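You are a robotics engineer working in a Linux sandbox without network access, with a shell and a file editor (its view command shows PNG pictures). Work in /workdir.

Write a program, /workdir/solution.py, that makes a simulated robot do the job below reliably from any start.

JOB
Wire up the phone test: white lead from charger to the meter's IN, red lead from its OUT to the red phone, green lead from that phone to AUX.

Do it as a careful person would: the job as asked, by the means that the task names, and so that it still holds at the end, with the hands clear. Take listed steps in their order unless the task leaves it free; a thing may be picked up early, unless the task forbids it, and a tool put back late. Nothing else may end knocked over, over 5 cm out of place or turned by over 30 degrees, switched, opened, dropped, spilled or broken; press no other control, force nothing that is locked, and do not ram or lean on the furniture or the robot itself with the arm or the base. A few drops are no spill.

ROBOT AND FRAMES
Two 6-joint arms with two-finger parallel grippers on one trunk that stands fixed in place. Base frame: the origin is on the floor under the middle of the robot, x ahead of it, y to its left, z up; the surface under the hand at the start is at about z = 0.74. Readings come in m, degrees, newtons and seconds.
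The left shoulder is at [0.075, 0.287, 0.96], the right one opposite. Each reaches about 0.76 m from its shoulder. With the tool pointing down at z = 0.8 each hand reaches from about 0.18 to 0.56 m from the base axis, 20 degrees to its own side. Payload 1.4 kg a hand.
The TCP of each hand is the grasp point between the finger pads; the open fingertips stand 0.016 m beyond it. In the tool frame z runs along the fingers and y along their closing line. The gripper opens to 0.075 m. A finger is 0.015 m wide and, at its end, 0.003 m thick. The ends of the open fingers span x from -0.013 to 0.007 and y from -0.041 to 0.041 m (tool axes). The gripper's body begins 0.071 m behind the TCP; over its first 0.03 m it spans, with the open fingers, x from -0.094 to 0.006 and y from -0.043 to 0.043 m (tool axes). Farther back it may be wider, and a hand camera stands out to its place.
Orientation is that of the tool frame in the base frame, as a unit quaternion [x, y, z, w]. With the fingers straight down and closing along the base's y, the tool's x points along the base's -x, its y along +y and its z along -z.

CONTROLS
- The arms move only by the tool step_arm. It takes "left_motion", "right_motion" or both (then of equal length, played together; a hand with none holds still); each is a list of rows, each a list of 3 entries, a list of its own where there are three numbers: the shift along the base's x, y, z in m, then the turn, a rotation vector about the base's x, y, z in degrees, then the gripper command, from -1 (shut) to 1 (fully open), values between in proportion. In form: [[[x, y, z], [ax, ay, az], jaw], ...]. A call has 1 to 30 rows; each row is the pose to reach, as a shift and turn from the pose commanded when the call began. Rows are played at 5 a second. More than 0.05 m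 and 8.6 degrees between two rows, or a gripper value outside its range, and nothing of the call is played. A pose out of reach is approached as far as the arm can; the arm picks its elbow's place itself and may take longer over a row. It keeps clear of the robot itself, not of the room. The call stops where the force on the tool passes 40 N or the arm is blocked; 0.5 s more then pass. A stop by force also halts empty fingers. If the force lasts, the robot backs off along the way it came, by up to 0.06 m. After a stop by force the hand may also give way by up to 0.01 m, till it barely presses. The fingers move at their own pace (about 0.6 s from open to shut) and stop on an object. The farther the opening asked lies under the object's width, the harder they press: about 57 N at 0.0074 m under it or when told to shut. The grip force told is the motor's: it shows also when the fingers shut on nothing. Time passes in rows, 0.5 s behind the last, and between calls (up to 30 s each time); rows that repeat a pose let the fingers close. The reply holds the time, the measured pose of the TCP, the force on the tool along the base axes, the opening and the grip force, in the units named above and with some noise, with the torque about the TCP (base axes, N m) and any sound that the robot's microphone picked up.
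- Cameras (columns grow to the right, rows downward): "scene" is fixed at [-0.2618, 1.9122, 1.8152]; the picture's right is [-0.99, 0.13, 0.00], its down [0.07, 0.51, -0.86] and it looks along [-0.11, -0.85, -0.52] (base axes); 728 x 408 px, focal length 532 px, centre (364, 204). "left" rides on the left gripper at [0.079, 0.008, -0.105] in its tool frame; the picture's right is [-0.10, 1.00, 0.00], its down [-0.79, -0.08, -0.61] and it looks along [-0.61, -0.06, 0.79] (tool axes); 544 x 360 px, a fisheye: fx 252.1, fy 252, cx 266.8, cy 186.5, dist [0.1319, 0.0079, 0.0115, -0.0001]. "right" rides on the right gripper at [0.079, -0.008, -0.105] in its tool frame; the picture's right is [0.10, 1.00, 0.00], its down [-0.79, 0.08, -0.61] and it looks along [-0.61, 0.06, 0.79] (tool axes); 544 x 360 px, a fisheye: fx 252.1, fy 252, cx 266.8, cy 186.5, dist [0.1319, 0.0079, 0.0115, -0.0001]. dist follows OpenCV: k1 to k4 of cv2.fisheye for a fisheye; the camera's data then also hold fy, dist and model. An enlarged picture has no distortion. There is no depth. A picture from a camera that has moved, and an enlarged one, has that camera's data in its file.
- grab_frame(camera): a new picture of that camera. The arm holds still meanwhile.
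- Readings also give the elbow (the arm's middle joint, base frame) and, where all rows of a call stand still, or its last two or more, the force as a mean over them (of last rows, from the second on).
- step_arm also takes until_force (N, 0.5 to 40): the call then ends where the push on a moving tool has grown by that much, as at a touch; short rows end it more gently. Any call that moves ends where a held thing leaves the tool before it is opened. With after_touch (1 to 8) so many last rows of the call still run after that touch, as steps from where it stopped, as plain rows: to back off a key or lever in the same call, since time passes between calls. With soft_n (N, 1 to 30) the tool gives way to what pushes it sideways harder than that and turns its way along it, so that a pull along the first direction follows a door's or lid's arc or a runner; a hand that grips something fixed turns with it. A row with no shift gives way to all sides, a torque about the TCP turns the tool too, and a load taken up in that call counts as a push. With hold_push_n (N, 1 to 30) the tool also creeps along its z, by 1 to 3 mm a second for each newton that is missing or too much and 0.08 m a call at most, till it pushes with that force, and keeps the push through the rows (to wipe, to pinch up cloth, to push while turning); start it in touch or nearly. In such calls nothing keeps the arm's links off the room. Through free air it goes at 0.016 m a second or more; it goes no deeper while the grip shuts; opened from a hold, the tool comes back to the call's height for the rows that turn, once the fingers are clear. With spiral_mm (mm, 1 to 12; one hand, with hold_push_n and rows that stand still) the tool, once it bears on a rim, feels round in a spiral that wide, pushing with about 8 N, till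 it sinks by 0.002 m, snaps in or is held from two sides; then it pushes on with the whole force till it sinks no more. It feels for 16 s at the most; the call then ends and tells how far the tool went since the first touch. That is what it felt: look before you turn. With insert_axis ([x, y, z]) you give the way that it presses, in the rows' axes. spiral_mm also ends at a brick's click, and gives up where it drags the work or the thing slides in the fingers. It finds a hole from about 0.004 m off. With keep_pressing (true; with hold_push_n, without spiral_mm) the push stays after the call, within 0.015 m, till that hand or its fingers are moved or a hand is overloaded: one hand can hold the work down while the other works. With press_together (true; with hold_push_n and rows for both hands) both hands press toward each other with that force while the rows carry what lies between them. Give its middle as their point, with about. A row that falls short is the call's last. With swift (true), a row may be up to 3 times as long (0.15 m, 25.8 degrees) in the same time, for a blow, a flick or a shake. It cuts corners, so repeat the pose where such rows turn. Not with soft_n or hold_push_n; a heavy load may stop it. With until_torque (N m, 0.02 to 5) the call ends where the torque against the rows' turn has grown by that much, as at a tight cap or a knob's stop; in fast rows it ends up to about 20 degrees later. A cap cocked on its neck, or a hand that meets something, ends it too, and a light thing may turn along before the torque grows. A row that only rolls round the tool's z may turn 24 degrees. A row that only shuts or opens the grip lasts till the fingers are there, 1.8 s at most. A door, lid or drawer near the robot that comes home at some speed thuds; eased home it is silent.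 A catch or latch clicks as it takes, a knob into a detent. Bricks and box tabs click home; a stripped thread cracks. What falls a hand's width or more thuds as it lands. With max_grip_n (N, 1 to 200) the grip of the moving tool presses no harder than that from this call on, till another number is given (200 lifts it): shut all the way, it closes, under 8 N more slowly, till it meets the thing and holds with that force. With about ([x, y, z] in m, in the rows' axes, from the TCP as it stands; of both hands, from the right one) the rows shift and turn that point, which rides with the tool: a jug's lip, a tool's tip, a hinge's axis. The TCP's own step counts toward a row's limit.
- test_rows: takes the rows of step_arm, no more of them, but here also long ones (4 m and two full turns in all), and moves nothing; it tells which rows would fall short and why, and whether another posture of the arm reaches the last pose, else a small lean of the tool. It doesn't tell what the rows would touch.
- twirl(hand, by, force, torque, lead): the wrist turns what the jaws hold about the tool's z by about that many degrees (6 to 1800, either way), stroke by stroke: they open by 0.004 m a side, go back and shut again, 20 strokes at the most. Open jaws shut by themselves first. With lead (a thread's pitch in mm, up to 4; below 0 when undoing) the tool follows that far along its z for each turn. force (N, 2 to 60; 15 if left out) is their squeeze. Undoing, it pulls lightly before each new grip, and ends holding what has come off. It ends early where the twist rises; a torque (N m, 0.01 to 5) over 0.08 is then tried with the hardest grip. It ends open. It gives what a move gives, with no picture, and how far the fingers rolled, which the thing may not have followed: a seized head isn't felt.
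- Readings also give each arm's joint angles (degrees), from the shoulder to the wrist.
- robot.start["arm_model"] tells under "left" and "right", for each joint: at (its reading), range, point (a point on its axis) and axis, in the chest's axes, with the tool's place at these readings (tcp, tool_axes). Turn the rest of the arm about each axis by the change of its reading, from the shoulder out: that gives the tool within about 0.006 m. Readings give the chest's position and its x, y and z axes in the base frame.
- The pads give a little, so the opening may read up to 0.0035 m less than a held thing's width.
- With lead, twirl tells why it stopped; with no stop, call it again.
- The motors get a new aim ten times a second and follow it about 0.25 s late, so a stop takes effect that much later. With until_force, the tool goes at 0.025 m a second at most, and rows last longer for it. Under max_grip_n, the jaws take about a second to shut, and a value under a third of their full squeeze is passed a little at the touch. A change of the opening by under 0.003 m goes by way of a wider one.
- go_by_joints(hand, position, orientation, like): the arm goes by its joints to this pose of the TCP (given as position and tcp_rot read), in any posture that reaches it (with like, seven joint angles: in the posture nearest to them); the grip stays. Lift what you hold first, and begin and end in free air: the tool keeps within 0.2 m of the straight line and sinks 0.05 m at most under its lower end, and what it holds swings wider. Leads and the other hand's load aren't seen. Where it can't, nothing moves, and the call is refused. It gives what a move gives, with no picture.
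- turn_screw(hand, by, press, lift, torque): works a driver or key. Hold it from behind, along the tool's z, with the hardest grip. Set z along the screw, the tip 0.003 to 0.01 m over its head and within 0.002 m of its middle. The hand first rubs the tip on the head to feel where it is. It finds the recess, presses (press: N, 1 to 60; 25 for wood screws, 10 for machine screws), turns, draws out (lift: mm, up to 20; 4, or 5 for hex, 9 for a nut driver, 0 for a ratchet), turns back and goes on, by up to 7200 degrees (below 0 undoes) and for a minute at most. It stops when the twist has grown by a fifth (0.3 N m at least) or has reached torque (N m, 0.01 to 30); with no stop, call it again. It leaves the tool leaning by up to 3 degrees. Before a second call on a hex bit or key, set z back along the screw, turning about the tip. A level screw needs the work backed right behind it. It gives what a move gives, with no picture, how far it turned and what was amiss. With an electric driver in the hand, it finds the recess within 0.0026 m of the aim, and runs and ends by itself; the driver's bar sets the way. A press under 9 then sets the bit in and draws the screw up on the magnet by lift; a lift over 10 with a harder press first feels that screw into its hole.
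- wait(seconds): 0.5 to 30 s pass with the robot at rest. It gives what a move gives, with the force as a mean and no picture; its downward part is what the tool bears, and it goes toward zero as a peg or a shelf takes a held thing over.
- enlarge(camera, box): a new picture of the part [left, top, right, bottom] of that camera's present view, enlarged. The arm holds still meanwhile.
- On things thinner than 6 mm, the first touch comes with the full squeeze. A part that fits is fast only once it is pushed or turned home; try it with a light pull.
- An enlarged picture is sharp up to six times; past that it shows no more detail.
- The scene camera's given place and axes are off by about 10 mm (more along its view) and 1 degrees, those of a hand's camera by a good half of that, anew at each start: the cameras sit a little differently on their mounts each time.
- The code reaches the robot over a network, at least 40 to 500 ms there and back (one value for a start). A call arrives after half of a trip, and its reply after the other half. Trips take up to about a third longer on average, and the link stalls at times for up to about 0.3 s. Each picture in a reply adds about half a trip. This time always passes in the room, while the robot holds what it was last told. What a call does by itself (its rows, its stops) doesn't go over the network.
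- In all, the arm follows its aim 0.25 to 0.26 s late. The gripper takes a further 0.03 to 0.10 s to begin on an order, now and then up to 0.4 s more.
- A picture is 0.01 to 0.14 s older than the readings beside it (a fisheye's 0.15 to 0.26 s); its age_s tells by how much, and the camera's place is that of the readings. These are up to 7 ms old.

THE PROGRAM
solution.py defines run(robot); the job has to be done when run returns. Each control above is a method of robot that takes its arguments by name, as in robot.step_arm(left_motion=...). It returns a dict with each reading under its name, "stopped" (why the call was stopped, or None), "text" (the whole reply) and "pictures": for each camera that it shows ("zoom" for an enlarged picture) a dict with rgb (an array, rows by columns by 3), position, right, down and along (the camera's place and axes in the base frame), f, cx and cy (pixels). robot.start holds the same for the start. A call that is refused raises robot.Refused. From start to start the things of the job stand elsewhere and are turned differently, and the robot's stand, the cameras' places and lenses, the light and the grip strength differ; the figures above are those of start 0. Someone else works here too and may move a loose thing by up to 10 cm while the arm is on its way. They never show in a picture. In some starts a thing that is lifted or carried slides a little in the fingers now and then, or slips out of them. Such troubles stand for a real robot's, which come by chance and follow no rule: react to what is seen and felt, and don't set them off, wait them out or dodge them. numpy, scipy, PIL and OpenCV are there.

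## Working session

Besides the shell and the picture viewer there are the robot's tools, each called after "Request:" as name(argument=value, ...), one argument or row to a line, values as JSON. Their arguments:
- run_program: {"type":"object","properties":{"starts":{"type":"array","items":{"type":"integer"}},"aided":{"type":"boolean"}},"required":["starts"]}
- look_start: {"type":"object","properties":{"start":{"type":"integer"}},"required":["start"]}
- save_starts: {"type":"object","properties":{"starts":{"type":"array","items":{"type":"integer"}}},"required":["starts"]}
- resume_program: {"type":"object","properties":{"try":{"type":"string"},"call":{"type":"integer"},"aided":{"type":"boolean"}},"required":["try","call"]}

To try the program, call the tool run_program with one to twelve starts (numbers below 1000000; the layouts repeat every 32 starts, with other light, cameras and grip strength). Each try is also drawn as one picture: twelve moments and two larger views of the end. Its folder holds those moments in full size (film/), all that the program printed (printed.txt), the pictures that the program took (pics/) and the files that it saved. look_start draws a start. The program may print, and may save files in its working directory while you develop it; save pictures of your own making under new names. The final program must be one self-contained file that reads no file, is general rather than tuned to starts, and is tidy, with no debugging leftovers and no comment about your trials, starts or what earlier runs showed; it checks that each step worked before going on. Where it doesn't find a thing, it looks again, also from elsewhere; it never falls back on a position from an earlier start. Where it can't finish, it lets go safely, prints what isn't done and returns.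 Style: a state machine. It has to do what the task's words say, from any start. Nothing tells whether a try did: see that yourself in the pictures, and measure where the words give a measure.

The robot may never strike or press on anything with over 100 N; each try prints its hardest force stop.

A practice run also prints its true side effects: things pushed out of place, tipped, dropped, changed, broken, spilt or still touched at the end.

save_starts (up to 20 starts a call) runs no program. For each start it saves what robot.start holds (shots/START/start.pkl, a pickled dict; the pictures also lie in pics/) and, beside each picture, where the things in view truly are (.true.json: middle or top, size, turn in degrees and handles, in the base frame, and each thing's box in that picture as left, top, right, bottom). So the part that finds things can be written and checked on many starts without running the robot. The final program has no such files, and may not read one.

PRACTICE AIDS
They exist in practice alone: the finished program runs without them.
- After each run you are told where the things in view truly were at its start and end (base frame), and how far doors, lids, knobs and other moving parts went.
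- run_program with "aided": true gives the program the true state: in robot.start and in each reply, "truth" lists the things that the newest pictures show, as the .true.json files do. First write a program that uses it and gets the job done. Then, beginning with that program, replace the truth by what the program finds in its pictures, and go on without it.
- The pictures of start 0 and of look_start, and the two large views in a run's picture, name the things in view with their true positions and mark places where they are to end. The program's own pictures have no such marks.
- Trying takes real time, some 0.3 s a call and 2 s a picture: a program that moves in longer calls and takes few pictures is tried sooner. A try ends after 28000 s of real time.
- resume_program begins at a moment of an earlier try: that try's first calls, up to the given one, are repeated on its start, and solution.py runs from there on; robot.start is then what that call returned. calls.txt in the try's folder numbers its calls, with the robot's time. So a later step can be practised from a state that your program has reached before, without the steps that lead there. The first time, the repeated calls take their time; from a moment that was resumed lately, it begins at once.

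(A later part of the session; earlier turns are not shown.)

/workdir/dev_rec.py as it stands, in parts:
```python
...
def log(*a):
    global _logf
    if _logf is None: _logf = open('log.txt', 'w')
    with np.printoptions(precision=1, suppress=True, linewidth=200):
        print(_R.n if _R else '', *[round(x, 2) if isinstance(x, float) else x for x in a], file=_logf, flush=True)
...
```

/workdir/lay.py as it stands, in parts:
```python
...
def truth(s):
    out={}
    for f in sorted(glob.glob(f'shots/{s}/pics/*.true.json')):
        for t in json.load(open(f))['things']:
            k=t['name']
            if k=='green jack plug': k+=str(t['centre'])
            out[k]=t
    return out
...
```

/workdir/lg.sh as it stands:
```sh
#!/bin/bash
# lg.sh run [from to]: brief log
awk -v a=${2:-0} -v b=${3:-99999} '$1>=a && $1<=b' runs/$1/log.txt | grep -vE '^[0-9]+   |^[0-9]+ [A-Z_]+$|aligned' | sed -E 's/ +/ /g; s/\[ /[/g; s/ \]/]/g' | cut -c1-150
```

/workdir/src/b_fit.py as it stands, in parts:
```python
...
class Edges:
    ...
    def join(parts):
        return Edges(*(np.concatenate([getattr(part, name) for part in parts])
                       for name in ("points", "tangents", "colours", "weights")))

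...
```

```bash
cd /workdir && cat src/b_fit.py src/f_see.py; cat lay.py; cat replay.py
```

```text
# ---------------------------------------------------------------- fitting outlines to pictures

BRIGHT = (0.5, 0.4, 0.1)


class Edges:
    """Points on a thing's edges, their tangents, and the colour that lies to the left of each tangent."""

    def __init__(self, points, tangents, colours, weights=1.0):
        self.points = np.asarray(points, float)
        self.tangents = np.asarray(tangents, float)
        self.colours = np.broadcast_to(np.asarray(colours, float), self.points.shape)
        self.weights = np.broadcast_to(np.asarray(weights, float), len(self.points))

    @staticmethod
    def along(corners, step, colour=BRIGHT, weight=1.0, closed=True):
        corners = np.asarray(corners, float)
        ends = np.roll(corners, -1, axis=0) if closed else corners[1:]
        points, tangents = [], []
        for start, end in zip(corners, ends):
            count = max(1, int(round(np.linalg.norm(end - start) / step)))
            points += [start + (end - start) * (k + 0.5) / count for k in range(count)]
            tangents += [unit(end - start)] * count
        return Edges(points, tangents, colour, weight)

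    @staticmethod
    def join(parts):
        return Edges(*(np.concatenate([getattr(part, name) for part in parts])
                       for name in ("points", "tangents", "colours", "weights")))

    def only(self, keep):
        return Edges(self.points[keep], self.tangents[keep], self.colours[keep], self.weights[keep])

    def drawn(self, picture, place):
        """Pixels and picture normals of the edge points for a pose in the camera's frame."""
        pixels = picture.pixels(carry(place, self.points))
        ahead = unit(picture.pixels(carry(place, self.points + self.tangents * 0.1 * MM)) - pixels)
        return pixels, np.stack([ahead[:, 1], -ahead[:, 0]], axis=1)


def find_edges(image, pixels, normals, colours, reach):
    """Offset along each normal to the best step of the expected colour, and that step's height."""
    steps = np.arange(-np.ceil(reach) - 2, np.ceil(reach) + 3)
    profile = sample(image, pixels[:, None] + steps[:, None] * normals[:, None])
    slope = (profile[:, 2:] - profile[:, :-2]) / 2
    height = np.where(colours.any(axis=1)[:, None], np.einsum("nsc,nc->ns", slope, colours),
                      np.linalg.norm(slope, axis=2) / 1.7)
    before, middle, after = height[:, :-2], height[:, 1:-1], height[:, 2:]
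    peaks = np.where((middle >= before) & (middle > after), np.maximum(middle, 0), 0)
    best = np.argmax(np.sqrt(peaks) * np.exp(-0.5 * (steps[2:-2] / reach) ** 2), axis=1)
    rows = np.arange(len(best))
    bend = np.minimum((before - 2 * middle + after)[rows, best], -1e-6)
    fraction = np.clip(0.5 * (before - after)[rows, best] / bend, -0.5, 0.5)
    return steps[2:-2][best] + fraction, peaks[rows, best]


class Fit:
    """A fitted pose, the share of the visible edge points that agree with it, and their number."""

    def __init__(self, place, share=0.0, count=0):
        self.place, self.share, self.count = place, share, count

    def merit(self):
        return self.share ** 3 * self.count


def fit_pose(picture, outline, guess, spread, reaches, hidden=None, prior=None):
    """Draw an outline onto the picture's edges; spread is the prior's width along and about the thing's axes."""
    place, fit = guess, Fit(guess)
    prior = guess if prior is None else prior
    probes = [from_vector(step) for step in np.eye(6) * 1e-5]
    for reach in reaches:
        edges = outline(place)
        pixels, normals = edges.drawn(picture, place)
        seen = picture.holds(pixels, reach)
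        if hidden is not None:
            seen &= ~hidden(carry(place, edges.points))
        if seen.sum() < 8:
            return Fit(place)
        edges, pixels, normals = edges.only(seen), pixels[seen], normals[seen]
        image = blur(picture.rgb, float(np.clip(reach / 6, 0.6, 1.5)))
        offsets, heights = find_edges(image, pixels, normals, edges.colours, reach)
        found = pixels + offsets[:, None] * normals
        trust = np.clip((heights - 1.0) / 3.0, 0, 1)
        for width in (1.0, 0.7, 0.5, 0.5):
            now = picture.pixels(carry(place, edges.points))
            misses = np.sum((found - now) * normals, axis=1)
            slopes = np.stack([np.sum((picture.pixels(carry(place @ probe, edges.points)) - now) * normals, axis=1)
                               for probe in probes], axis=1) / 1e-5
            weights = edges.weights * trust / (1 + (misses / (width * reach / 2)) ** 2) ** 2 / max(reach / 2, 1) ** 2
            stiffness = 1 / np.asarray(spread) ** 2
            matrix = slopes.T @ (slopes * weights[:, None]) + np.diag(stiffness)
            pull = slopes.T @ (misses * weights) + stiffness * to_vector(inverse(place) @ prior)
            place = place @ from_vector(np.linalg.solve(matrix, pull))
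        agree = (np.abs(misses) < max(1.0, reach / 2)) & (trust > 0.3)
        fit = Fit(place, float(np.average(agree, weights=edges.weights)), int(agree.sum()))
    return fit


def slide_outline(picture, outline, guesses, radius, hidden=None):
    """Slide each guess's outline over the picture; gives the best pose and its score from 0 to 1."""
    smooth, fields = blur(picture.rgb, 0.8), {}
    best, best_score = guesses[0], 0.0
    for guess in guesses:
        edges = outline(guess)
        pixels, normals = edges.drawn(picture, guess)
        seen = picture.holds(pixels, -radius / 2) & edges.colours.any(axis=1)
        if hidden is not None:
            seen &= ~hidden(carry(guess, edges.points))
        if seen.sum() < max(8, 0.2 * len(seen)):
            continue
        cells = np.round(pixels[seen]).astype(int)
        low, high = cells.min(axis=0), cells.max(axis=0) + 1
        scores, pad = 0, 2 * radius
        for colour in np.unique(edges.colours[seen], axis=0):
            if tuple(colour) not in fields:
                image = smooth @ colour.astype(np.float32)
                slope = np.dstack([cv2.Sobel(image, -1, 1, 0), cv2.Sobel(image, -1, 0, 1)]) / 8
                slope /= np.linalg.norm(slope, axis=2, keepdims=True) + 2.5
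                fields[tuple(colour)] = np.pad(slope, ((pad, pad), (pad, pad), (0, 0)))
            own = np.all(edges.colours[seen] == colour, axis=1)
            stamp = np.zeros((*(high - low)[::-1], 2), np.float32)
            np.add.at(stamp, tuple((cells[own] - low).T[::-1]), (normals * edges.weights[:, None])[seen][own])
            window = fields[tuple(colour)][low[1] + radius:high[1] + 3 * radius, low[0] + radius:high[0] + 3 * radius]
            scores = scores + cv2.matchTemplate(window, stamp, cv2.TM_CCORR)
        _, score, _, cell = cv2.minMaxLoc(scores)
        score /= edges.weights[seen].sum() if hidden is not None else edges.weights.sum()
        if score > best_score:
            middle = pixels[seen].mean(axis=0)
            before, after = picture.rays([middle, middle + cell - radius])
            best, best_score = from_vector(np.r_[0, 0, 0, np.cross(before, after)]) @ guess, score
    return best, best_score


def hull_order(corners, place):
    """The corners of a convex body that make its outline, in order, and their places in a unit picture."""
    seen = carry(place, corners)
    flat = seen[:, :2] / np.maximum(seen[:, 2:], 1e-3)
    order = cv2.convexHull((flat * 1000).astype(np.float32), clockwise=True, returnPoints=False)[:, 0]
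    return order, flat[order]


def silhouette(corners, place, step, colour, weight=1.0):
    """Evenly spaced edge points on the outline of a convex body; step is an angle as seen by the camera."""
    order, flat = hull_order(corners, place)
    lengths = np.linalg.norm(np.roll(flat, -1, axis=0) - flat, axis=1)
    ends = np.cumsum(lengths)
    at = np.arange(step / 2, ends[-1], step)
    side = np.searchsorted(ends, at)
    start, run = corners[order][side], (np.roll(corners[order], -1, axis=0) - corners[order])[side]
    return Edges(start + run * (1 - (ends[side] - at) / lengths[side])[:, None], unit(run), colour, weight)


def covers(corners, place, points, margin=0.0):
    """Which points of the camera's frame lie on the picture of a convex body, widened by an angle."""
    _, flat = hull_order(corners, place)
    run = unit(np.roll(flat, -1, axis=0) - flat)
    offsets = (points[:, :2] / np.maximum(points[:, 2:], 1e-3))[:, None] - flat
    return np.all(offsets[..., 0] * run[:, 1] - offsets[..., 1] * run[:, 0] > -margin, axis=1)


def block(low, high, radius=0.0):
    """Corners of a box with rounded edges, from measures in millimetres."""
    low, high = np.asarray(low, float), np.asarray(high, float)
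    if radius:
        ball = unit(np.array([(a, b, c) for a in (0, 1, 2) for b in (0, 1, 2) for c in (0, 1, 2) if max(a, b, c) == 2], float))
    else:
        ball = np.zeros((1, 3))
    signs = [np.array((a, b, c)) for a in (-1, 1) for b in (-1, 1) for c in (-1, 1)]
    return np.concatenate([np.where(sign > 0, high, low) + sign * radius * (ball - 1) for sign in signs]) * MM


def lathe(*rings):
    """Corners of a round body along x, from (x, radius) pairs in millimetres."""
    around = np.arange(24) * np.pi / 12
    return np.array([(x, r * np.cos(a), r * np.sin(a)) for x, r in rings for a in around]) * MM


def wedge(*sections):
    """Corners of a flat body along x, from (x, width, height) triples in millimetres."""
    return np.array([(x, a * w, b * h) for x, w, h in sections for a in (-0.5, 0.5) for b in (-0.5, 0.5)]) * MM


# ---------------------------------------------------------------- seeing

def find_mount(hand):
    """Place the camera on the hand from where it sees the tips of the open fingers."""
    tool, heels, rays = inverse(hand.told_mount), [], []
    for side in (-1, 1):
        tip = finger(side, FULL_OPENING, FINGER_TIP)

        def outline(place):
            edges = silhouette(tip, place, 0.002, DARK)
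            return edges.only(edges.points[:, 2] > -8 * MM)

        heel = HEEL + (0, side * FULL_OPENING / 2, 0)
        picture = hand.look(carry(hand.place, heel - (0, 0, 6 * MM)), 0.2)
        guess, _ = slide_outline(picture, outline, [shift(0, 0, z) @ tool for z in (-8 * MM, 0, 8 * MM)], 170)
        guess = pose(carry(guess, heel) - carry(tool, heel)) @ tool
        fit = fit_pose(picture, outline, guess, spread(5 * MM, 0.5 * DEG), (10, 6, 4, 3, 2))
        if fit.share < 0.6:
            return False
        heels.append(heel)
        rays.append(unit(carry(fit.place, heel)))

    def misses(step):
        return np.r_[(unit(carry(tool @ from_vector(step), heels)) - rays).ravel() / 0.0005, step / spread(6 * MM, 0.5 * DEG)]

    hand.mount = inverse(tool @ from_vector(least_squares(misses, np.zeros(6), x_scale=MM).x))
    return True


def find_device(hand, picture, look):
    """Search a wide picture for a device and fit it in a closer one; gives its pose in the camera's frame, or None."""
    camera = inverse(picture.place)
    guesses = [camera @ pose((x, picture.place[1, 3] + y, SOCKET_Z)) @ turn(roll=roll)
               for x in np.arange(0.43, 0.63, 0.025) for y in np.arange(-0.13, 0.17, 0.065) for roll in (-3 * DEG, 3 * DEG)]
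    guess, score = slide_outline(picture, look.coarse, guesses, 45)
    log("  wide", score, pv(picture.place @ guess))
    if score < 0.3:
        return None
    middle = carry(guess, look.middle)
    close = hand.look(carry(picture.place, middle), 0.07 / np.linalg.norm(middle))
    guesses = [pose(middle * farther) @ guess @ turn(yaw, 0, roll) for farther in (-0.05, -0.025, 0, 0.025, 0.05)
               for yaw in (-5 * DEG, 0, 5 * DEG) for roll in (-3 * DEG, 0, 3 * DEG)]
    guess, _ = slide_outline(close, look.coarse, guesses, 40, hand.hides)
    guess = fit_pose(close, look.coarse, guess, spread(0.02, 5 * DEG), (8, 6, 4), hand.hides).place
    fit = fit_pose(close, look.fine, guess, spread(0.02, 5 * DEG), (5, 4, 3, 2, 2), hand.hides)
    dbg("find", close, look.fine, fit.place, hand.hides)
    log("  close", fit.share, fit.count, pv(picture.place @ fit.place))
    return fit.place if fit.share > 0.8 and fit.count > 150 else None


def track_device(hand, look, place, radius, hidden):
    """Fit a device that is expected within a radius of a pose, and anchor the hand on it; gives the picture, or None."""
    middle = carry(place, 0.77 * look.middle - (0, 0, 8 * MM))
    picture = hand.look(middle, 0.062 / np.linalg.norm(middle - hand.camera[:3, 3]))
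    guess = inverse(picture.place) @ place
    pixels = int(radius / np.linalg.norm(guess[:3, 3]) * picture.focal[0]) + 4
    guesses = [pose(guess[:3, 3] * farther) @ guess @ turn(roll=roll)
               for farther in (0, -0.025, 0.025, -0.05, 0.05) for roll in (0, -2 * DEG, 2 * DEG)]
    start, _ = slide_outline(picture, look.coarse, guesses, pixels, hidden)
    prior = pose(start[:3, 3], guess[:3, :3])
    fit = fit_pose(picture, look.fine, start, spread(4 * MM, 0.5 * DEG), (6, 4, 3, 2, 2), hidden, prior)
    dbg("dev", picture, look.fine, fit.place, hidden)
    log("  device", fit.share, fit.count, pv(inverse(guess) @ fit.place))
    if fit.share < 0.6 or fit.count < 40:
        return None
    hand.anchor(fit.place, place)
    picture.place = hand.camera
    return picture


class TopView:
    """The bench as seen from straight above, a pixel a millimetre: how much each spot has each lead's colour."""

    def __init__(self, hand, picture, middle, radius, bodies):
        xs, ys = (np.arange(value - radius, value + radius, MM) for value in middle[:2])
        self.grid = np.dstack([*np.meshgrid(xs, ys, indexing="ij"), np.full((len(xs), len(ys)), TABLE_Z + 4 * MM)])
        self.camera = inverse(picture.place)
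        pixels = picture.pixels(carry(self.camera, self.grid))
        seen = picture.holds(pixels) & ~self.where(hand.hides) & ~np.any([self.behind(body) for body in bodies], axis=0)
        colours = sample(picture.rgb, pixels)
        usual = np.median(colours[seen], axis=0) + 1 if seen.any() else np.ones(3)
        colours[~seen] = usual
        bare = cv2.medianBlur(np.clip(colours * 110 / usual, 0, 255).astype(np.uint8), 71) * usual / 110
        red, green, blue = np.moveaxis(np.log((colours + 8) / (bare + 8)).astype(np.float32), 2, 0)
        fields = {WHITE: np.minimum((blue - 0.15) / 0.25, (blue - red + 0.05) / 0.1),
                  RED: (red - green - 0.15) / 0.3, GREEN: (green - red - 0.15) / 0.3}
        self.fields = {colour: np.clip(field, 0, 1) * seen for colour, field in fields.items()}

    def where(self, test):
        """A test on points of the camera's frame, made at every other spot and spread over all."""
        points = carry(self.camera, self.grid[::2, ::2])
        found = test(points.reshape(-1, 3)).reshape(points.shape[:2])
        return found.repeat(2, axis=0).repeat(2, axis=1)[:self.grid.shape[0], :self.grid.shape[1]]

    def behind(self, body):
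        return self.where(lambda points: covers(body, self.camera, points, 0.004))

    def erase(self, body):
        keep = ~self.behind(body)
        self.fields = {colour: field * keep for colour, field in self.fields.items()}

    def at(self, points, colours):
        """The strongest of these colours at each point."""
        pixels = (points - self.grid[0, 0])[None, :, 1::-1] / MM
        return np.max([sample(self.fields[colour], pixels)[0] for colour in colours], axis=0)

    def littered(self, place, along, across, colours):
        """Square millimetres of these colours in a rectangle of a pose's frame."""
        spots = [(x, y, 0) for x in np.arange(*along, MM) for y in np.arange(*across, MM)]
        return np.sum(self.at(carry(place, spots), colours) > 0.5)

    def plugs(self, link):
        """Poses that look like a link's plug, the likeliest first."""
        shape, yaws = link.shape, np.arange(-180, 180, 10) * DEG
        scores = np.array([cv2.filter2D(self.fields[link.colour], -1, plug_stamp(shape, yaw), borderType=cv2.BORDER_CONSTANT)
                           for yaw in yaws])
        best, guesses = scores.max(axis=0), []
        while len(guesses) < 4 and best.max() > 0.5:
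            cell = np.unravel_index(best.argmax(), best.shape)
            yaw = yaws[scores[:, cell[0], cell[1]].argmax()]
            log("  guess", float(best.max()), self.grid[cell] * 1e3, yaw / DEG)
            guesses.append(pose((*self.grid[cell][:2], TABLE_Z + shape.height / 2)) @ turn(yaw) @ shift(shape.length / 2))
            best[np.linalg.norm(self.grid - self.grid[cell], axis=2) < 20 * MM] = 0
        return guesses

    def cord(self, link, plug):
        """Poses along the cord that leaves a plug, 5 mm apart."""
        place, places = plug @ shift(-link.shape.length - 10 * MM), []
        ahead = np.array([(-x, y, 0) for x in range(3, 14) for y in (-1, 0, 1)]) * MM
        bends = np.arange(-25, 26, 2.5) * DEG
        for _ in range(26):
            scores = [self.at(carry(place @ turn(bend), ahead), [link.colour]).mean() - 0.2 * abs(bend) for bend in bends]
            if max(scores) < 0.25:
                break
            place = place @ turn(bends[np.argmax(scores)]) @ shift(-5 * MM)
            places.append(place)
        return places


def plug_stamp(shape, yaw):
    """Weights that sum a colour over a plug's body and cord, less that colour round about."""
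    rows, columns = np.mgrid[-32:33, -32:33] * MM
    along = rows * np.cos(yaw) + columns * np.sin(yaw)
    across = np.abs(columns * np.cos(yaw) - rows * np.sin(yaw))
    end, side = shape.length / 2, shape.width / 2
    areas = ((0.85, (np.abs(along) < end - MM) & (across < side - 0.5 * MM)),
             (0.15, (along < -end) & (along > -end - 14 * MM) & (across < 2 * MM)),
             (-0.6, (np.abs(along) < end) & (across > side + MM) & (across < side + 4 * MM)),
             (-0.3, (along < -end - 3 * MM) & (along > -end - 14 * MM) & (across > 4.5 * MM) & (across < 8 * MM)),
             (-0.1, (along > end + 3 * MM) & (along < end + 17 * MM) & (across < 3 * MM)))
    return sum(weight * area / area.sum() for weight, area in areas).astype(np.float32)


def fit_lying_plug(hand, picture, link, place, radius, yaws):
    """Fit a plug that is expected to lie flat within a radius of a pose; gives its pose in the base frame."""
    guess, back, fits = inverse(picture.place) @ place, shift(-link.shape.length / 2), []
    guesses = [pose(guess[:3, 3] * farther) @ guess @ back @ turn(yaw * DEG) @ inverse(back)
               for farther in (0, -0.05, 0.05) for yaw in yaws]
    scale = picture.focal[0] / np.linalg.norm(guess[:3, 3])
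    reaches = np.maximum(np.array([1.2, 0.9, 0.6, 0.4, 0.3, 0.3]) * MM * scale, 2)
    for rendering, outline in link.renderings(picture):
        start, _ = slide_outline(rendering, outline, guesses, int(radius * scale), hand.hides)
        fits.append(fit_pose(rendering, outline, start, [0.01] * 3 + [1 * DEG, 1 * DEG, 10 * DEG], reaches, hand.hides))
    fit = max(fits, key=Fit.merit)
    dbg("plug", picture, outline, fit.place, hand.hides)
    fit.place = picture.place @ fit.place
    log("  plug", fit.share, fit.count, pv(fit.place))
    return fit


def confirm_plug(hand, link, guess):
    """Take a close look at what seems to be a link's plug; gives its pose on the bench, or None."""
    middle = carry(guess, (-link.shape.length / 2, 0, 0))
    picture = hand.look(middle, 0.15)
    fit = fit_lying_plug(hand, picture, link, guess, 6 * MM, (0, -8, 8, 180))
    if fit.share < 0.7 or fit.count < 25 or abs(fit.place[2, 3] - guess[2, 3]) > 0.025:
        return None
    if fit.share < 0.95 and link.partner.shape is not link.shape:
        if fit_lying_plug(hand, picture, link.partner, guess, 6 * MM, (0, -8, 8, 180)).share > fit.share:
            return None
    ray = fit.place[:3, 3] - picture.place[:3, 3]
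    return upright(pose(ray * (guess[2, 3] - fit.place[2, 3]) / ray[2]) @ fit.place, guess[2, 3])


def fit_held_plug(hand, link, held):
    """Fit the plug between the fingers; gives its pose in the hand."""
    def hidden(points):
        return hand.hides(points, 0.003)

    picture = hand.look(carry(hand.place @ held, (-0.6 * link.shape.length, 0, 0)), 0.1)
    back, widths, fits = shift(-0.7 * link.shape.length), [4 * MM, 2 * MM, 2 * MM, 1 * DEG, 5 * DEG, 1 * DEG], []
    for rendering, outline in link.renderings(picture, with_metal=True):
        for pitch in (0, -6, 6, -13, 13):
            guess = inverse(hand.mount) @ held @ back @ turn(pitch=pitch * DEG) @ inverse(back)
            start, _ = slide_outline(rendering, outline, [guess], 40, hidden)
            fits.append(fit_pose(rendering, outline, start, widths, (10, 7, 5, 3, 3), hidden))
    fit = max(fits, key=Fit.merit)
    dbg("held", picture, outline, fit.place, hidden)
    fit.place = hand.mount @ fit.place
    return fit


def seat_error(hand, picture, link, socket):
    """How far a plug's rear end shows from where it is when the plug is home; None if the socket shows no plug."""
    guess, widths = inverse(picture.place) @ socket, [0.01] * 3 + [1 * DEG, 2 * DEG, 5 * DEG]
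    fits = [fit_pose(picture, lambda place: link.shape.outline(place, ANY), guess, widths, (5, 4, 3, 2), hand.hides)]
    for rendering, outline in link.renderings(picture):
        guesses = [pose(guess[:3, 3] * farther) @ guess @ turn(yaw * DEG) for farther in (0, -0.04) for yaw in (0, -6, 6)]
        start, _ = slide_outline(rendering, outline, guesses, 25, hand.hides)
        fits.append(fit_pose(rendering, outline, start, widths, (5, 4, 3, 2), hand.hides))
    fit = max(fits, key=Fit.merit)
    dbg("seat", picture, outline, fit.place, hand.hides)
    seen, home = (carry(place, (-link.shape.length, 0, 0)) for place in (fit.place, guess))
    log("  seat", [round(f.share, 2) for f in fits], fit.count, pv(inverse(guess) @ fit.place), np.linalg.norm(np.cross(unit(seen), home)) * 1e3)
    return np.linalg.norm(np.cross(unit(seen), home)) if fit.share > 0.6 else None
import json,glob,numpy as np,cv2,sys
def truth(s):
    out={}
    for f in sorted(glob.glob(f'shots/{s}/pics/*.true.json')):
        for t in json.load(open(f))['things']:
            k=t['name']
            if k=='green jack plug': k+=str(t['centre'])
            out[k]=t
    return out
if __name__=='__main__':
    ims=[]
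    for s in range(32):
        T=truth(s); im=np.full((210,420,3),200,np.uint8)
        P=lambda p:(int(round(210-(p[1]-0.05)*450)),int(round(205-(p[0]-0.17)*450)))
        for k,t in T.items():
            col=(255,255,255) if 'white' in k else (0,0,220) if k.startswith('red') and 'phone' not in k else (0,150,0) if 'green' in k else (80,80,80)
            if 'corners' in t:
                cv2.polylines(im,[np.array([P(c) for c in t['corners']])],False,col,1)
            elif 'plug' in k:
                a=np.radians(t['yaw']+90); d=np.array([np.cos(a),np.sin(a)]); c=np.array(t['centre'][:2]); L=t['size'][2]/2
                cv2.line(im,P(c-d*L),P(c+d*L),col,5 if 'wide' in k else 3)
            elif 'size' in t:
                a=np.radians(t['yaw']); R=np.array([[np.cos(a),-np.sin(a)],[np.sin(a),np.cos(a)]]); c=np.array(t['centre'][:2])
                cv2.polylines(im,[np.array([P(c+R@(np.array(t['size'][:2])*q/2)) for q in ((1,1),(1,-1),(-1,-1),(-1,1))])],True,col,1)
        cv2.line(im,P((0.335,-1)),P((0.335,1)),(150,100,0),1)
        cv2.putText(im,str(s),(4,200),0,0.6,(0,0,0),2); cv2.rectangle(im,(0,0),(419,209),(0,0,0),1)
        ims.append(im)
    M=np.vstack([np.hstack(ims[r*4:r*4+4]) for r in range(8)]); cv2.imwrite('view/a.png',M)
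    for k,t in truth(2).items(): print(k,{a:b for a,b in t.items() if a not in('box','name')})
"""replay.py run [lo hi]: rerun solution.py on a recording, drawing the fits made between calls lo and hi"""
import os,sys
os.environ['OMP_NUM_THREADS']='1'
import pickle,numpy as np,cv2
from mont import mont
run=sys.argv[1]; want=[]
for a in sys.argv[2:]:
    if a[0].isdigit(): lo,_,hi=a.partition('-'); want+=range(int(lo),int(hi or lo)+1)
src=open('solution.py' if 'new' in sys.argv else f'runs/{run}/solution.py').read()
f=open(f'runs/{run}/rec.pkl','rb')
import glob
pngs=sorted((p for p in glob.glob(f'runs/{run}/pics/*.png') if not os.path.basename(p).startswith('000_')),key=lambda p:int(os.path.basename(p).split('_')[0]))
class Done(BaseException): pass
class Robot:
    class Refused(Exception): pass
    start=pickle.load(f)[2]; n=0
    def __getattr__(s,name):
        def call(**kw):
            if want and s.n>=max(want): raise Done
            try: nm,k,out=pickle.load(f)
            except EOFError: raise Done
            s.n+=1
            if nm!=name: print('diverged at',s.n,nm,name); raise Done
            if isinstance(out,str): raise s.Refused(out)
            for v in out.get('pictures',{}).values():
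                if 'rgb' not in v: v['rgb']=cv2.imread(pngs.pop(0))[:,:,::-1]
            return out
        return call
G={}; exec(compile(src,'solution.py','exec'),G); R=Robot(); ims=[];labs=[]
def dbg(name,p,outline,place,hidden=None):
    if R.n not in want: return
    if name=='top':
        F=p.fields; im=np.dstack([F[G['WHITE']],np.maximum(F[G['WHITE']],F[G['GREEN']]),np.maximum(F[G['WHITE']],F[G['RED']])])
        im=cv2.resize((im*200).astype(np.uint8),None,fx=3,fy=3)
        for T in [place]+outline: cv2.circle(im,tuple(int(v) for v in ((T[:2,3]-p.grid[0,0,:2])[::-1]*3e3+1)),2,(255,0,255),-1)
        ims.append(cv2.rotate(im,cv2.ROTATE_180)); labs.append(f'{R.n} top'); return
    im=np.ascontiguousarray(np.clip(p.rgb,0,255).astype(np.uint8)[:,:,::-1])
    if outline is not None:
        e=outline(place); px,_=e.drawn(p,place); h=hidden(G['carry'](place,e.points)) if hidden else np.zeros(len(px),bool)
        for (u,v),hh in zip(px,h):
            if p.holds(np.array([u,v])): cv2.circle(im,(int(round(u)),int(round(v))),0 if hh else 1,(255,0,255) if hh else (255,255,0),-1)
    ims.append(cv2.rotate(im,cv2.ROTATE_180)); labs.append(f'{R.n} {name}')
def log(*a):
    if 'log' in sys.argv and (not want or R.n>=min(want)):
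        with np.printoptions(precision=1,suppress=True,linewidth=200): print(R.n,*[round(x,2) if isinstance(x,float) else x for x in a])
G['dbg']=dbg; G['log']=log
try: G['_run'](R)
except Done: pass
if ims:
    c=min(len(ims),4 if len(ims)>6 else 3); mont(ims,'view/a.png',c,{4:0.62,3:0.8,2:1,1:1}[c],labs)
```

Request:
run_program(
  starts=[0,1,2,3,4,5,6,7,8,9,10,11],
)

```text
start 0: the program ran to its end; ended at 96 s after 50 calls; force stops 0; side effects: none; picture: runs/019_start0/film.png
truly, at the start (base frame, m): white lead middle [0.38, 0.304, 0.742]; white wide plug middle [0.497, 0.314, 0.744], turned -113.0 degrees; white small plug middle [0.441, 0.213, 0.744], turned -113.0 degrees; red lead middle [0.276, -0.009, 0.742]; red wide plug middle [0.36, 0.076, 0.744], turned -73.0 degrees; red small plug middle [0.382, -0.042, 0.744], turned -74.0 degrees; green lead middle [0.287, -0.127, 0.742]; green jack plug middle [0.406, -0.099, 0.744], turned -105.0 degrees; green jack plug middle [0.362, -0.211, 0.744], turned -105.0 degrees; burnt charging board middle [0.3, 0.44, 0.743], turned -90.0 degrees
truly, at the end (base frame, m): white lead middle [0.38, 0.304, 0.742]; white wide plug middle [0.497, 0.314, 0.744], turned -113.0 degrees; white small plug middle [0.441, 0.213, 0.744], turned -113.0 degrees; red lead middle [0.276, -0.009, 0.742]; red wide plug middle [0.36, 0.076, 0.744], turned -73.0 degrees; red small plug middle [0.382, -0.042, 0.744], turned -74.0 degrees; green lead middle [0.287, -0.127, 0.742]; green jack plug middle [0.406, -0.099, 0.744], turned -105.0 degrees; green jack plug middle [0.362, -0.211, 0.744], turned -105.0 degrees; burnt charging board middle [0.3, 0.44, 0.743], turned -90.0 degrees; board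 rest middle [0.35, 0.55, 0.744], turned -90.0 degrees; new charging board middle [0.35, 0.55, 0.751], turned -90.0 degrees

start 1: the program ran to its end; ended at 115 s after 50 calls; force stops 0; side effects: none; picture: runs/019_start1/film.png
truly, at the start (base frame, m): white lead middle [0.39, 0.276, 0.742]; white wide plug middle [0.496, 0.328, 0.744], turned -92.0 degrees; white small plug middle [0.479, 0.213, 0.744], turned -92.0 degrees; red lead middle [0.366, 0.077, 0.742]; red wide plug middle [0.449, 0.163, 0.744], turned -73.0 degrees; red small plug middle [0.472, 0.044, 0.744], turned -73.0 degrees; green lead middle [0.354, -0.239, 0.742]; green jack plug middle [0.431, -0.144, 0.744], turned -67.0 degrees; green jack plug middle [0.466, -0.26, 0.744], turned -67.0 degrees; burnt charging board middle [0.35, 0.49, 0.743], turned -90.0 degrees
truly, at the end (base frame, m): white lead middle [0.39, 0.276, 0.742]; white wide plug middle [0.496, 0.328, 0.744], turned -92.0 degrees; white small plug middle [0.479, 0.213, 0.744], turned -92.0 degrees; red lead middle [0.366, 0.077, 0.742]; red wide plug middle [0.449, 0.163, 0.744], turned -73.0 degrees; red small plug middle [0.472, 0.044, 0.744], turned -73.0 degrees; green lead middle [0.354, -0.239, 0.742]; green jack plug middle [0.431, -0.144, 0.744], turned -67.0 degrees; green jack plug middle [0.466, -0.26, 0.744], turned -67.0 degrees; burnt charging board middle [0.35, 0.49, 0.743], turned -90.0 degrees; board rest middle [0.4, 0.6, 0.744], turned -90.0 degrees; new charging board middle [0.4, 0.6, 0.751], turned -90.0 degrees

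start 2: the program ran to its end; ended at 105 s after 50 calls; force stops 0; side effects: none; picture: runs/019_start2/film.png
truly, at the start (base frame, m): white lead middle [0.338, 0.306, 0.742]; white wide plug middle [0.385, 0.414, 0.744], turned -52.0 degrees; white small plug middle [0.446, 0.316, 0.744], turned -52.0 degrees; red lead middle [0.336, 0.112, 0.742]; red wide plug middle [0.455, 0.106, 0.744], turned -122.0 degrees; red small plug middle [0.38, 0.011, 0.744], turned -122.0 degrees; green lead middle [0.326, -0.074, 0.742]; green jack plug middle [0.442, -0.037, 0.744], turned -101.0 degrees; green jack plug middle [0.408, -0.153, 0.744], turned -101.0 degrees; burnt charging board middle [0.3, 0.54, 0.743], turned -90.0 degrees
truly, at the end (base frame, m): white lead middle [0.338, 0.306, 0.742]; white wide plug middle [0.385, 0.414, 0.744], turned -52.0 degrees; white small plug middle [0.446, 0.316, 0.744], turned -52.0 degrees; red lead middle [0.336, 0.112, 0.742]; red wide plug middle [0.455, 0.106, 0.744], turned -122.0 degrees; red small plug middle [0.38, 0.011, 0.744], turned -122.0 degrees; green lead middle [0.326, -0.074, 0.742]; green jack plug middle [0.442, -0.037, 0.744], turned -101.0 degrees; green jack plug middle [0.408, -0.153, 0.744], turned -101.0 degrees; burnt charging board middle [0.3, 0.54, 0.743], turned -90.0 degrees; board rest middle [0.35, 0.65, 0.744], turned -90.0 degrees; new charging board middle [0.35, 0.65, 0.751], turned -90.0 degrees

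start 3: the program ran to its end; ended at 121 s after 50 calls; force stops 0; side effects: none; picture: runs/019_start3/film.png
truly, at the start (base frame, m): white lead middle [0.314, 0.166, 0.743]; white wide plug middle [0.428, 0.195, 0.745], turned -105.0 degrees; white small plug middle [0.387, 0.085, 0.744], turned -104.0 degrees; red lead middle [0.401, 0.153, 0.742]; red wide plug middle [0.5, 0.219, 0.744], turned -85.0 degrees; red small plug middle [0.498, 0.098, 0.744], turned -86.0 degrees; green lead middle [0.336, -0.148, 0.742]; green jack plug middle [0.458, -0.149, 0.744], turned -119.0 degrees; green jack plug middle [0.39, -0.248, 0.744], turned -119.0 degrees; burnt charging board middle [0.35, 0.49, 0.743], turned -90.0 degrees
truly, at the end (base frame, m): white lead middle [0.314, 0.166, 0.743]; white wide plug middle [0.428, 0.195, 0.745], turned -105.0 degrees; white small plug middle [0.387, 0.085, 0.744], turned -104.0 degrees; red lead middle [0.401, 0.153, 0.742]; red wide plug middle [0.5, 0.219, 0.744], turned -85.0 degrees; red small plug middle [0.498, 0.098, 0.744], turned -86.0 degrees; green lead middle [0.336, -0.148, 0.742]; green jack plug middle [0.458, -0.149, 0.744], turned -119.0 degrees; green jack plug middle [0.39, -0.248, 0.744], turned -119.0 degrees; burnt charging board middle [0.35, 0.49, 0.743], turned -90.0 degrees; board rest middle [0.4, 0.6, 0.744], turned -90.0 degrees; new charging board middle [0.4, 0.6, 0.751], turned -90.0 degrees

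start 4: the program ran to its end; ended at 86 s after 46 calls; force stops 0; side effects: none; picture: runs/019_start4/film.png
truly, at the start (base frame, m): white lead middle [0.223, 0.136, 0.742]; white wide plug middle [0.341, 0.138, 0.744], turned -118.0 degrees; white small plug middle [0.275, 0.04, 0.745], turned -117.0 degrees; red lead middle [0.278, 0.004, 0.742]; red wide plug middle [0.396, 0.019, 0.744], turned -112.0 degrees; red small plug middle [0.34, -0.088, 0.744], turned -112.0 degrees; green lead middle [0.311, -0.25, 0.742]; green jack plug middle [0.416, -0.189, 0.744], turned -89.0 degrees; green jack plug middle [0.407, -0.309, 0.744], turned -89.0 degrees; burnt charging board middle [0.3, 0.39, 0.743], turned -90.0 degrees
truly, at the end (base frame, m): white lead middle [0.223, 0.136, 0.742]; white wide plug middle [0.341, 0.138, 0.744], turned -118.0 degrees; white small plug middle [0.275, 0.04, 0.745], turned -117.0 degrees; red lead middle [0.278, 0.004, 0.742]; red wide plug middle [0.396, 0.019, 0.744], turned -112.0 degrees; red small plug middle [0.34, -0.088, 0.744], turned -112.0 degrees; green lead middle [0.311, -0.25, 0.742]; green jack plug middle [0.416, -0.189, 0.744], turned -89.0 degrees; green jack plug middle [0.407, -0.309, 0.744], turned -89.0 degrees; burnt charging board middle [0.3, 0.39, 0.743], turned -90.0 degrees; board rest middle [0.35, 0.5, 0.744], turned -90.0 degrees; new charging board middle [0.35, 0.5, 0.751], turned -90.0 degrees

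start 5: the program ran to its end; ended at 110 s after 51 calls; force stops 0; side effects: none; picture: runs/019_start5/film.png
truly, at the start (base frame, m): white lead middle [0.305, 0.171, 0.742]; white wide plug middle [0.374, 0.262, 0.744], turned -62.0 degrees; white small plug middle [0.417, 0.155, 0.744], turned -62.0 degrees; red lead middle [0.26, 0.003, 0.742]; red wide plug middle [0.323, 0.105, 0.744], turned -61.0 degrees; red small plug middle [0.37, -0.006, 0.744], turned -61.0 degrees; green lead middle [0.299, -0.183, 0.742]; green jack plug middle [0.402, -0.118, 0.744], turned -87.0 degrees; green jack plug middle [0.397, -0.239, 0.744], turned -87.0 degrees
truly, at the end (base frame, m): white lead middle [0.305, 0.171, 0.742]; white wide plug middle [0.374, 0.262, 0.744], turned -62.0 degrees; white small plug middle [0.417, 0.155, 0.744], turned -62.0 degrees; red lead middle [0.26, 0.003, 0.742]; red wide plug middle [0.323, 0.105, 0.744], turned -61.0 degrees; red small plug middle [0.37, -0.006, 0.744], turned -61.0 degrees; green lead middle [0.299, -0.183, 0.742]; green jack plug middle [0.402, -0.118, 0.744], turned -87.0 degrees; green jack plug middle [0.397, -0.239, 0.744], turned -87.0 degrees; burnt charging board middle [0.3, 0.44, 0.743], turned -90.0 degrees; board rest middle [0.35, 0.55, 0.744], turned -90.0 degrees; new charging board middle [0.35, 0.55, 0.751], turned -90.0 degrees

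start 6: the program ran to its end; ended at 99 s after 50 calls; force stops 0; side effects: none; picture: runs/019_start6/film.png
truly, at the start (base frame, m): white lead middle [0.321, 0.162, 0.742]; white wide plug middle [0.439, 0.161, 0.744], turned -119.0 degrees; white small plug middle [0.372, 0.066, 0.744], turned -119.0 degrees; red lead middle [0.356, -0.022, 0.742]; red wide plug middle [0.451, 0.05, 0.744], turned -82.0 degrees; red small plug middle [0.455, -0.07, 0.744], turned -82.0 degrees; green lead middle [0.213, -0.255, 0.741]; green jack plug middle [0.287, -0.158, 0.744], turned -66.0 degrees; green jack plug middle [0.325, -0.272, 0.744], turned -66.0 degrees; burnt charging board middle [0.3, 0.39, 0.743], turned -90.0 degrees; new charging board middle [0.35, 0.5, 0.751], turned -90.0 degrees; board rest middle [0.35, 0.5, 0.744], turned -90.0 degrees; phone leaflet middle [0.566, 0.69, 0.882], turned -90.0 degrees
truly, at the end (base frame, m): white lead middle [0.321, 0.162, 0.742]; white wide plug middle [0.439, 0.161, 0.744], turned -119.0 degrees; white small plug middle [0.372, 0.066, 0.744], turned -119.0 degrees; red lead middle [0.356, -0.022, 0.742]; red wide plug middle [0.451, 0.05, 0.744], turned -82.0 degrees; red small plug middle [0.455, -0.07, 0.744], turned -82.0 degrees; green lead middle [0.213, -0.255, 0.741]; green jack plug middle [0.287, -0.158, 0.744], turned -66.0 degrees; green jack plug middle [0.325, -0.272, 0.744], turned -66.0 degrees; burnt charging board middle [0.3, 0.39, 0.743], turned -90.0 degrees; board rest middle [0.35, 0.5, 0.744], turned -90.0 degrees; new charging board middle [0.35, 0.5, 0.751], turned -90.0 degrees

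start 7: the program ran to its end; ended at 109 s after 49 calls; force stops 0; side effects: none; picture: runs/019_start7/film.png
truly, at the start (base frame, m): white lead middle [0.268, 0.26, 0.742]; white wide plug middle [0.377, 0.302, 0.744], turned -97.0 degrees; white small plug middle [0.351, 0.19, 0.744], turned -97.0 degrees; red lead middle [0.326, 0.098, 0.742]; red wide plug middle [0.422, 0.169, 0.744], turned -83.0 degrees; red small plug middle [0.424, 0.048, 0.744], turned -83.0 degrees; green lead middle [0.196, -0.097, 0.739]; green jack plug middle [0.274, -0.003, 0.744], turned -68.0 degrees; green jack plug middle [0.307, -0.118, 0.744], turned -68.0 degrees; burnt charging board middle [0.3, 0.54, 0.743], turned -90.0 degrees
truly, at the end (base frame, m): white lead middle [0.268, 0.26, 0.742]; white wide plug middle [0.377, 0.302, 0.744], turned -97.0 degrees; white small plug middle [0.351, 0.19, 0.744], turned -97.0 degrees; red lead middle [0.326, 0.098, 0.742]; red wide plug middle [0.422, 0.169, 0.744], turned -83.0 degrees; red small plug middle [0.424, 0.048, 0.744], turned -83.0 degrees; green lead middle [0.196, -0.097, 0.739]; green jack plug middle [0.274, -0.003, 0.744], turned -68.0 degrees; green jack plug middle [0.307, -0.118, 0.744], turned -68.0 degrees; burnt charging board middle [0.3, 0.54, 0.743], turned -90.0 degrees; board rest middle [0.35, 0.65, 0.744], turned -90.0 degrees; new charging board middle [0.35, 0.65, 0.751], turned -90.0 degrees

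start 8: the program ran to its end; ended at 85 s after 45 calls; force stops 0; side effects: none; picture: runs/019_start8/film.png
truly, at the start (base frame, m): white lead middle [0.275, 0.153, 0.742]; white wide plug middle [0.389, 0.179, 0.744], turned -106.0 degrees; white small plug middle [0.346, 0.072, 0.744], turned -106.0 degrees; red lead middle [0.34, -0.067, 0.742]; red wide plug middle [0.436, 0.004, 0.744], turned -83.0 degrees; red small plug middle [0.439, -0.117, 0.744], turned -83.0 degrees; green lead middle [0.267, -0.289, 0.742]; green jack plug middle [0.369, -0.222, 0.744], turned -85.0 degrees; green jack plug middle [0.367, -0.342, 0.744], turned -85.0 degrees; burnt charging board middle [0.3, 0.39, 0.743], turned -90.0 degrees
truly, at the end (base frame, m): white lead middle [0.275, 0.153, 0.742]; white wide plug middle [0.389, 0.179, 0.744], turned -106.0 degrees; white small plug middle [0.346, 0.072, 0.744], turned -106.0 degrees; red lead middle [0.34, -0.067, 0.742]; red wide plug middle [0.436, 0.004, 0.744], turned -83.0 degrees; red small plug middle [0.439, -0.117, 0.744], turned -83.0 degrees; green lead middle [0.267, -0.289, 0.742]; green jack plug middle [0.369, -0.222, 0.744], turned -85.0 degrees; green jack plug middle [0.367, -0.342, 0.744], turned -85.0 degrees; burnt charging board middle [0.3, 0.39, 0.743], turned -90.0 degrees; board rest middle [0.35, 0.5, 0.744], turned -90.0 degrees; new charging board middle [0.35, 0.5, 0.751], turned -90.0 degrees

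start 9: the program ran to its end; ended at 110 s after 56 calls; force stops 0; side effects: none; picture: runs/019_start9/film.png
truly, at the start (base frame, m): white lead middle [0.345, 0.178, 0.742]; white wide plug middle [0.419, 0.27, 0.744], turned -67.0 degrees; white small plug middle [0.452, 0.159, 0.744], turned -67.0 degrees; red lead middle [0.415, 0.001, 0.742]; red wide plug middle [0.494, 0.091, 0.744], turned -71.0 degrees; red small plug middle [0.522, -0.027, 0.744], turned -71.0 degrees; green lead middle [0.24, -0.09, 0.737]; green jack plug middle [0.36, -0.083, 0.744], turned -115.0 degrees; green jack plug middle [0.299, -0.186, 0.744], turned -115.0 degrees; burnt charging board middle [0.35, 0.44, 0.743], turned -90.0 degrees
truly, at the end (base frame, m): white lead middle [0.345, 0.178, 0.742]; white wide plug middle [0.419, 0.27, 0.744], turned -67.0 degrees; white small plug middle [0.452, 0.159, 0.744], turned -67.0 degrees; red lead middle [0.415, 0.001, 0.742]; red wide plug middle [0.494, 0.091, 0.744], turned -71.0 degrees; red small plug middle [0.522, -0.027, 0.744], turned -71.0 degrees; green lead middle [0.24, -0.09, 0.737]; green jack plug middle [0.36, -0.083, 0.744], turned -115.0 degrees; green jack plug middle [0.299, -0.186, 0.744], turned -115.0 degrees; burnt charging board middle [0.35, 0.44, 0.743], turned -90.0 degrees; board rest middle [0.4, 0.55, 0.744], turned -90.0 degrees; new charging board middle [0.4, 0.55, 0.751], turned -90.0 degrees

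start 10: the program ran to its end; ended at 95 s after 49 calls; force stops 0; side effects: none; picture: runs/019_start10/film.png
truly, at the start (base frame, m): white lead middle [0.349, 0.278, 0.742]; white wide plug middle [0.439, 0.354, 0.744], turned -78.0 degrees; white small plug middle [0.451, 0.239, 0.744], turned -78.0 degrees; red lead middle [0.39, 0.02, 0.743]; red wide plug middle [0.468, 0.11, 0.744], turned -68.0 degrees; red small plug middle [0.498, -0.005, 0.745], turned -70.0 degrees; green lead middle [0.381, -0.053, 0.743]; green jack plug middle [0.501, -0.064, 0.744], turned -123.0 degrees; green jack plug middle [0.427, -0.158, 0.744], turned -125.0 degrees; burnt charging board middle [0.35, 0.54, 0.743], turned -90.0 degrees; new charging board middle [0.4, 0.65, 0.751], turned -90.0 degrees; board rest middle [0.4, 0.65, 0.744], turned -90.0 degrees
truly, at the end (base frame, m): white lead middle [0.349, 0.278, 0.742]; white wide plug middle [0.439, 0.354, 0.744], turned -78.0 degrees; white small plug middle [0.451, 0.239, 0.744], turned -78.0 degrees; red lead middle [0.39, 0.02, 0.743]; red wide plug middle [0.468, 0.11, 0.744], turned -68.0 degrees; red small plug middle [0.498, -0.005, 0.745], turned -70.0 degrees; green lead middle [0.381, -0.053, 0.743]; green jack plug middle [0.501, -0.064, 0.744], turned -123.0 degrees; green jack plug middle [0.427, -0.158, 0.744], turned -125.0 degrees; burnt charging board middle [0.35, 0.54, 0.743], turned -90.0 degrees; board rest middle [0.4, 0.65, 0.744], turned -90.0 degrees; new charging board middle [0.4, 0.65, 0.751], turned -90.0 degrees

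start 11: the program ran to its end; ended at 103 s after 50 calls; force stops 0; side effects: none; picture: runs/019_start11/film.png
truly, at the start (base frame, m): white lead middle [0.252, 0.167, 0.743]; white wide plug middle [0.366, 0.196, 0.745], turned -103.0 degrees; white small plug middle [0.326, 0.088, 0.744], turned -104.0 degrees; red lead middle [0.345, 0.162, 0.742]; red wide plug middle [0.455, 0.208, 0.744], turned -96.0 degrees; red small plug middle [0.43, 0.09, 0.744], turned -96.0 degrees; green lead middle [0.239, -0.156, 0.742]; green jack plug middle [0.34, -0.087, 0.744], turned -84.0 degrees; green jack plug middle [0.34, -0.208, 0.744], turned -84.0 degrees; burnt charging board middle [0.3, 0.49, 0.743], turned -90.0 degrees
truly, at the end (base frame, m): white lead middle [0.252, 0.167, 0.743]; white wide plug middle [0.366, 0.196, 0.745], turned -103.0 degrees; white small plug middle [0.326, 0.088, 0.744], turned -104.0 degrees; red lead middle [0.345, 0.162, 0.742]; red wide plug middle [0.455, 0.208, 0.744], turned -96.0 degrees; red small plug middle [0.43, 0.09, 0.744], turned -96.0 degrees; green lead middle [0.239, -0.156, 0.742]; green jack plug middle [0.34, -0.087, 0.744], turned -84.0 degrees; green jack plug middle [0.34, -0.208, 0.744], turned -84.0 degrees; burnt charging board middle [0.3, 0.49, 0.743], turned -90.0 degrees; board rest middle [0.35, 0.6, 0.744], turned -90.0 degrees; new charging board middle [0.35, 0.6, 0.751], turned -90.0 degrees
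```

```bash
cd /workdir && cat > ck.py <<'EOF'
"""ck.py RUN: compare FOUND lines with the truth at the start"""
import sys,glob,re,numpy as np
from lay import truth
names=['white wide plug','white small plug','red wide plug','red small plug','gL','gR']
for d in sorted(glob.glob(f'runs/{sys.argv[1]}_start*'),key=lambda d:int(d.split('start')[1])):
    s=int(d.split('start')[1]); T=truth(s%32)
    g=sorted([t for k,t in T.items() if k.startswith('green jack')],key=lambda t:-t['centre'][1])
    T['gL'],T['gR']=g[0],g[-1]
    out=[];L=open(d+'/log.txt').read().split('\n')
    cur=None
    for l in L:
        m=re.search(r'FOUND (\d) \[(.*?)\] \[(.*?)\]',l)
        if m:
            i=int(m[1]); x,y,yaw=map(float,m[2].split()); t=T[names[i]]
            a=np.radians(t['yaw']+90); dd=np.array([np.cos(a),np.sin(a)])
            reach={0:9.1,2:9.1,1:6.5,3:6.5,4:14,5:14}[i]
            c=np.array(t['centre'][:2])*1e3+dd*(t['size'][2]*1e3/2-reach)
            out.append(f"{i}:({x-c[0]:+.0f},{y-c[1]:+.0f},{yaw-t['yaw']-90:+.0f})")
        elif ' ready' in l: out[-1]+='R'
        elif ' review' in l:
            w=l.split(); out[-1]+=('' if w[4]=='True' else 'd')+('t' if w[6]=='True' else '')+('x' if w[8]=='True' else '')+('' if w[10]=='True' else 'N')+'M'
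        elif 'SETBACK' in l: out.append(l)
    print(s,' '.join(out), sum('SEEK' in l for l in L), sum('  guess' in l for l in L))
EOF
python ck.py 019; ./lg.sh 019_start9 | head -60
```

```text
0 5:(+2,-5,+0)dM 4:(+0,-4,+1)M 3:(-0,-5,+0)tM 2:(-1,-4,+0)dM 1:(-1,-2,+1)tM 0:(-0,+1,+0)M 6 20
1 5:(+0,+3,-1)R 4:(+1,+3,-1)R 3:(+1,+3,-0)M 2:(+3,+3,-0)M 1:(+3,+4,-0)tM 0:(+3,+4,-0)R 6 21
2 5:(+1,+3,+0)R 4:(+1,+4,+0)M 3:(+1,+2,-0)R 2:(+3,+2,-1)R 1:(+3,+4,+0)M 0:(+3,+4,+0)M 6 19
3 5:(-2,+1,-0)R 4:(-1,+1,+0)R 3:(-1,+0,-0)M 2:(+1,+1,-1)dtM 1:(+0,+1,-1)dtxNM 0:(+2,+1,-0)dNM 6 20
4 5:(-3,+9,-1)R 4:(-1,+9,-1)M 3:(+0,+11,-1)dM 2:(-1,-11,-2)M 1:(+0,-5,-2)dtM 0:(+5,-7,-2)R 6 20
5 5:(+1,-4,+1)R 4:(+1,-5,+0)M 3:(-0,-6,+0)tM 2:(-0,-5,+0)dNM 1:(+0,-4,-0)tM 0:(+0,-4,-0)R 6 19
6 5:(-2,+12,-1)dM 4:(-1,+11,-1)M 3:(+1,+9,-1)tM 2:(+3,-0,-1)M 1:(+3,+1,-1)R 0:(+5,+0,-1)R 6 21
7 5:(-4,+5,+3)dM 4:(-12,+3,+3)dM 3:(-2,-8,+0)M 2:(-1,-7,+0)M 1:(-2,-7,-0)R 0:(-0,-6,-0)R 6 21
8 5:(+0,+12,+0)dM 4:(-1,+12,+0)dM 3:(-2,+12,+1)R 2:(-2,-15,+2)M 1:(-4,-16,+2)R 0:(-6,-15,+2)R 6 21
9 5:(+1,+3,-1)dM 4:(+2,+2,-0)dM 3:(+1,+1,+0)tM 2:(+1,-0,+0)M 1:(+3,+1,-0)tM 0:(+3,+1,-0)R 6 23
10 5:(+1,+4,-0)R 4:(+3,+3,-1)M 3:(+3,+3,+0)R 2:(+1,-2,-1)R 1:(+2,-1,-0)R 0:(+4,-0,-1)R 6 22
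11 5:(+1,-1,-0)dM 4:(-0,-2,+0)M 3:(-1,-2,+0)M 2:(-0,-1,+0)dtM 1:(-25,+4,+180)dtxNM 0:(+1,-1,+1)M 6 21
4 mount [-1.4 -0.5 -6. -0.2 0. 0.]
8 mount [-2.4 -6.8 4.9 -0.3 0. 0.]
10 device charger
10 device meter
10 device phone
11 device speaker
15 device phone
16 device charger
16 device meter
19 device meter
20 device charger
21 devices [528.5 231.4 780. -0.3] [527.8 88. 780. -0.2] [525.6 -110.7 780. -0.2] [525.6 -269.6 780. -0.2] [13.2 37.3 0. -5.2]
22 LAY 5 the green lead's jack plug in AUX
27 FOUND 5 [309.8 -187.6 -25.7] [-216. 81.3]
27 review 0 bare False taken False crossing False grip True
27 would False 23.8 2.0
27 LAY 4 the green lead's jack plug in the red phone
32 FOUND 4 [371.5 -85.4 -25.3] [-154.2 53.7]
32 review 0 bare False taken False crossing False grip True
32 would True 23.8 33.0
32 LAY 3 the red lead's small plug in the red phone
36 FOUND 3 [537.2 -21.3 19.3] [11.3 89.4]
36 review 0 bare True taken True crossing False grip True
36 would True 27.4 33.0
37 LAY 2 the red lead's wide plug in the meter's OUT
48 FOUND 2 [508.6 95.5 19.3] [-19.3 61.9]
48 review 0 bare True taken False crossing False grip True
48 would True 31.0 33.0
48 LAY 1 the white lead's small plug in the meter's IN
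52 FOUND 1 [468. 165.6 22.6] [-60.1 77.5]
52 review 0 bare True taken True crossing False grip True
52 would True 27.4 33.0
52 LAY 0 the white lead's wide plug in the charger
56 FOUND 0 [434.4 276.8 22.6] [-94.2 45.]
56 ready 0
```

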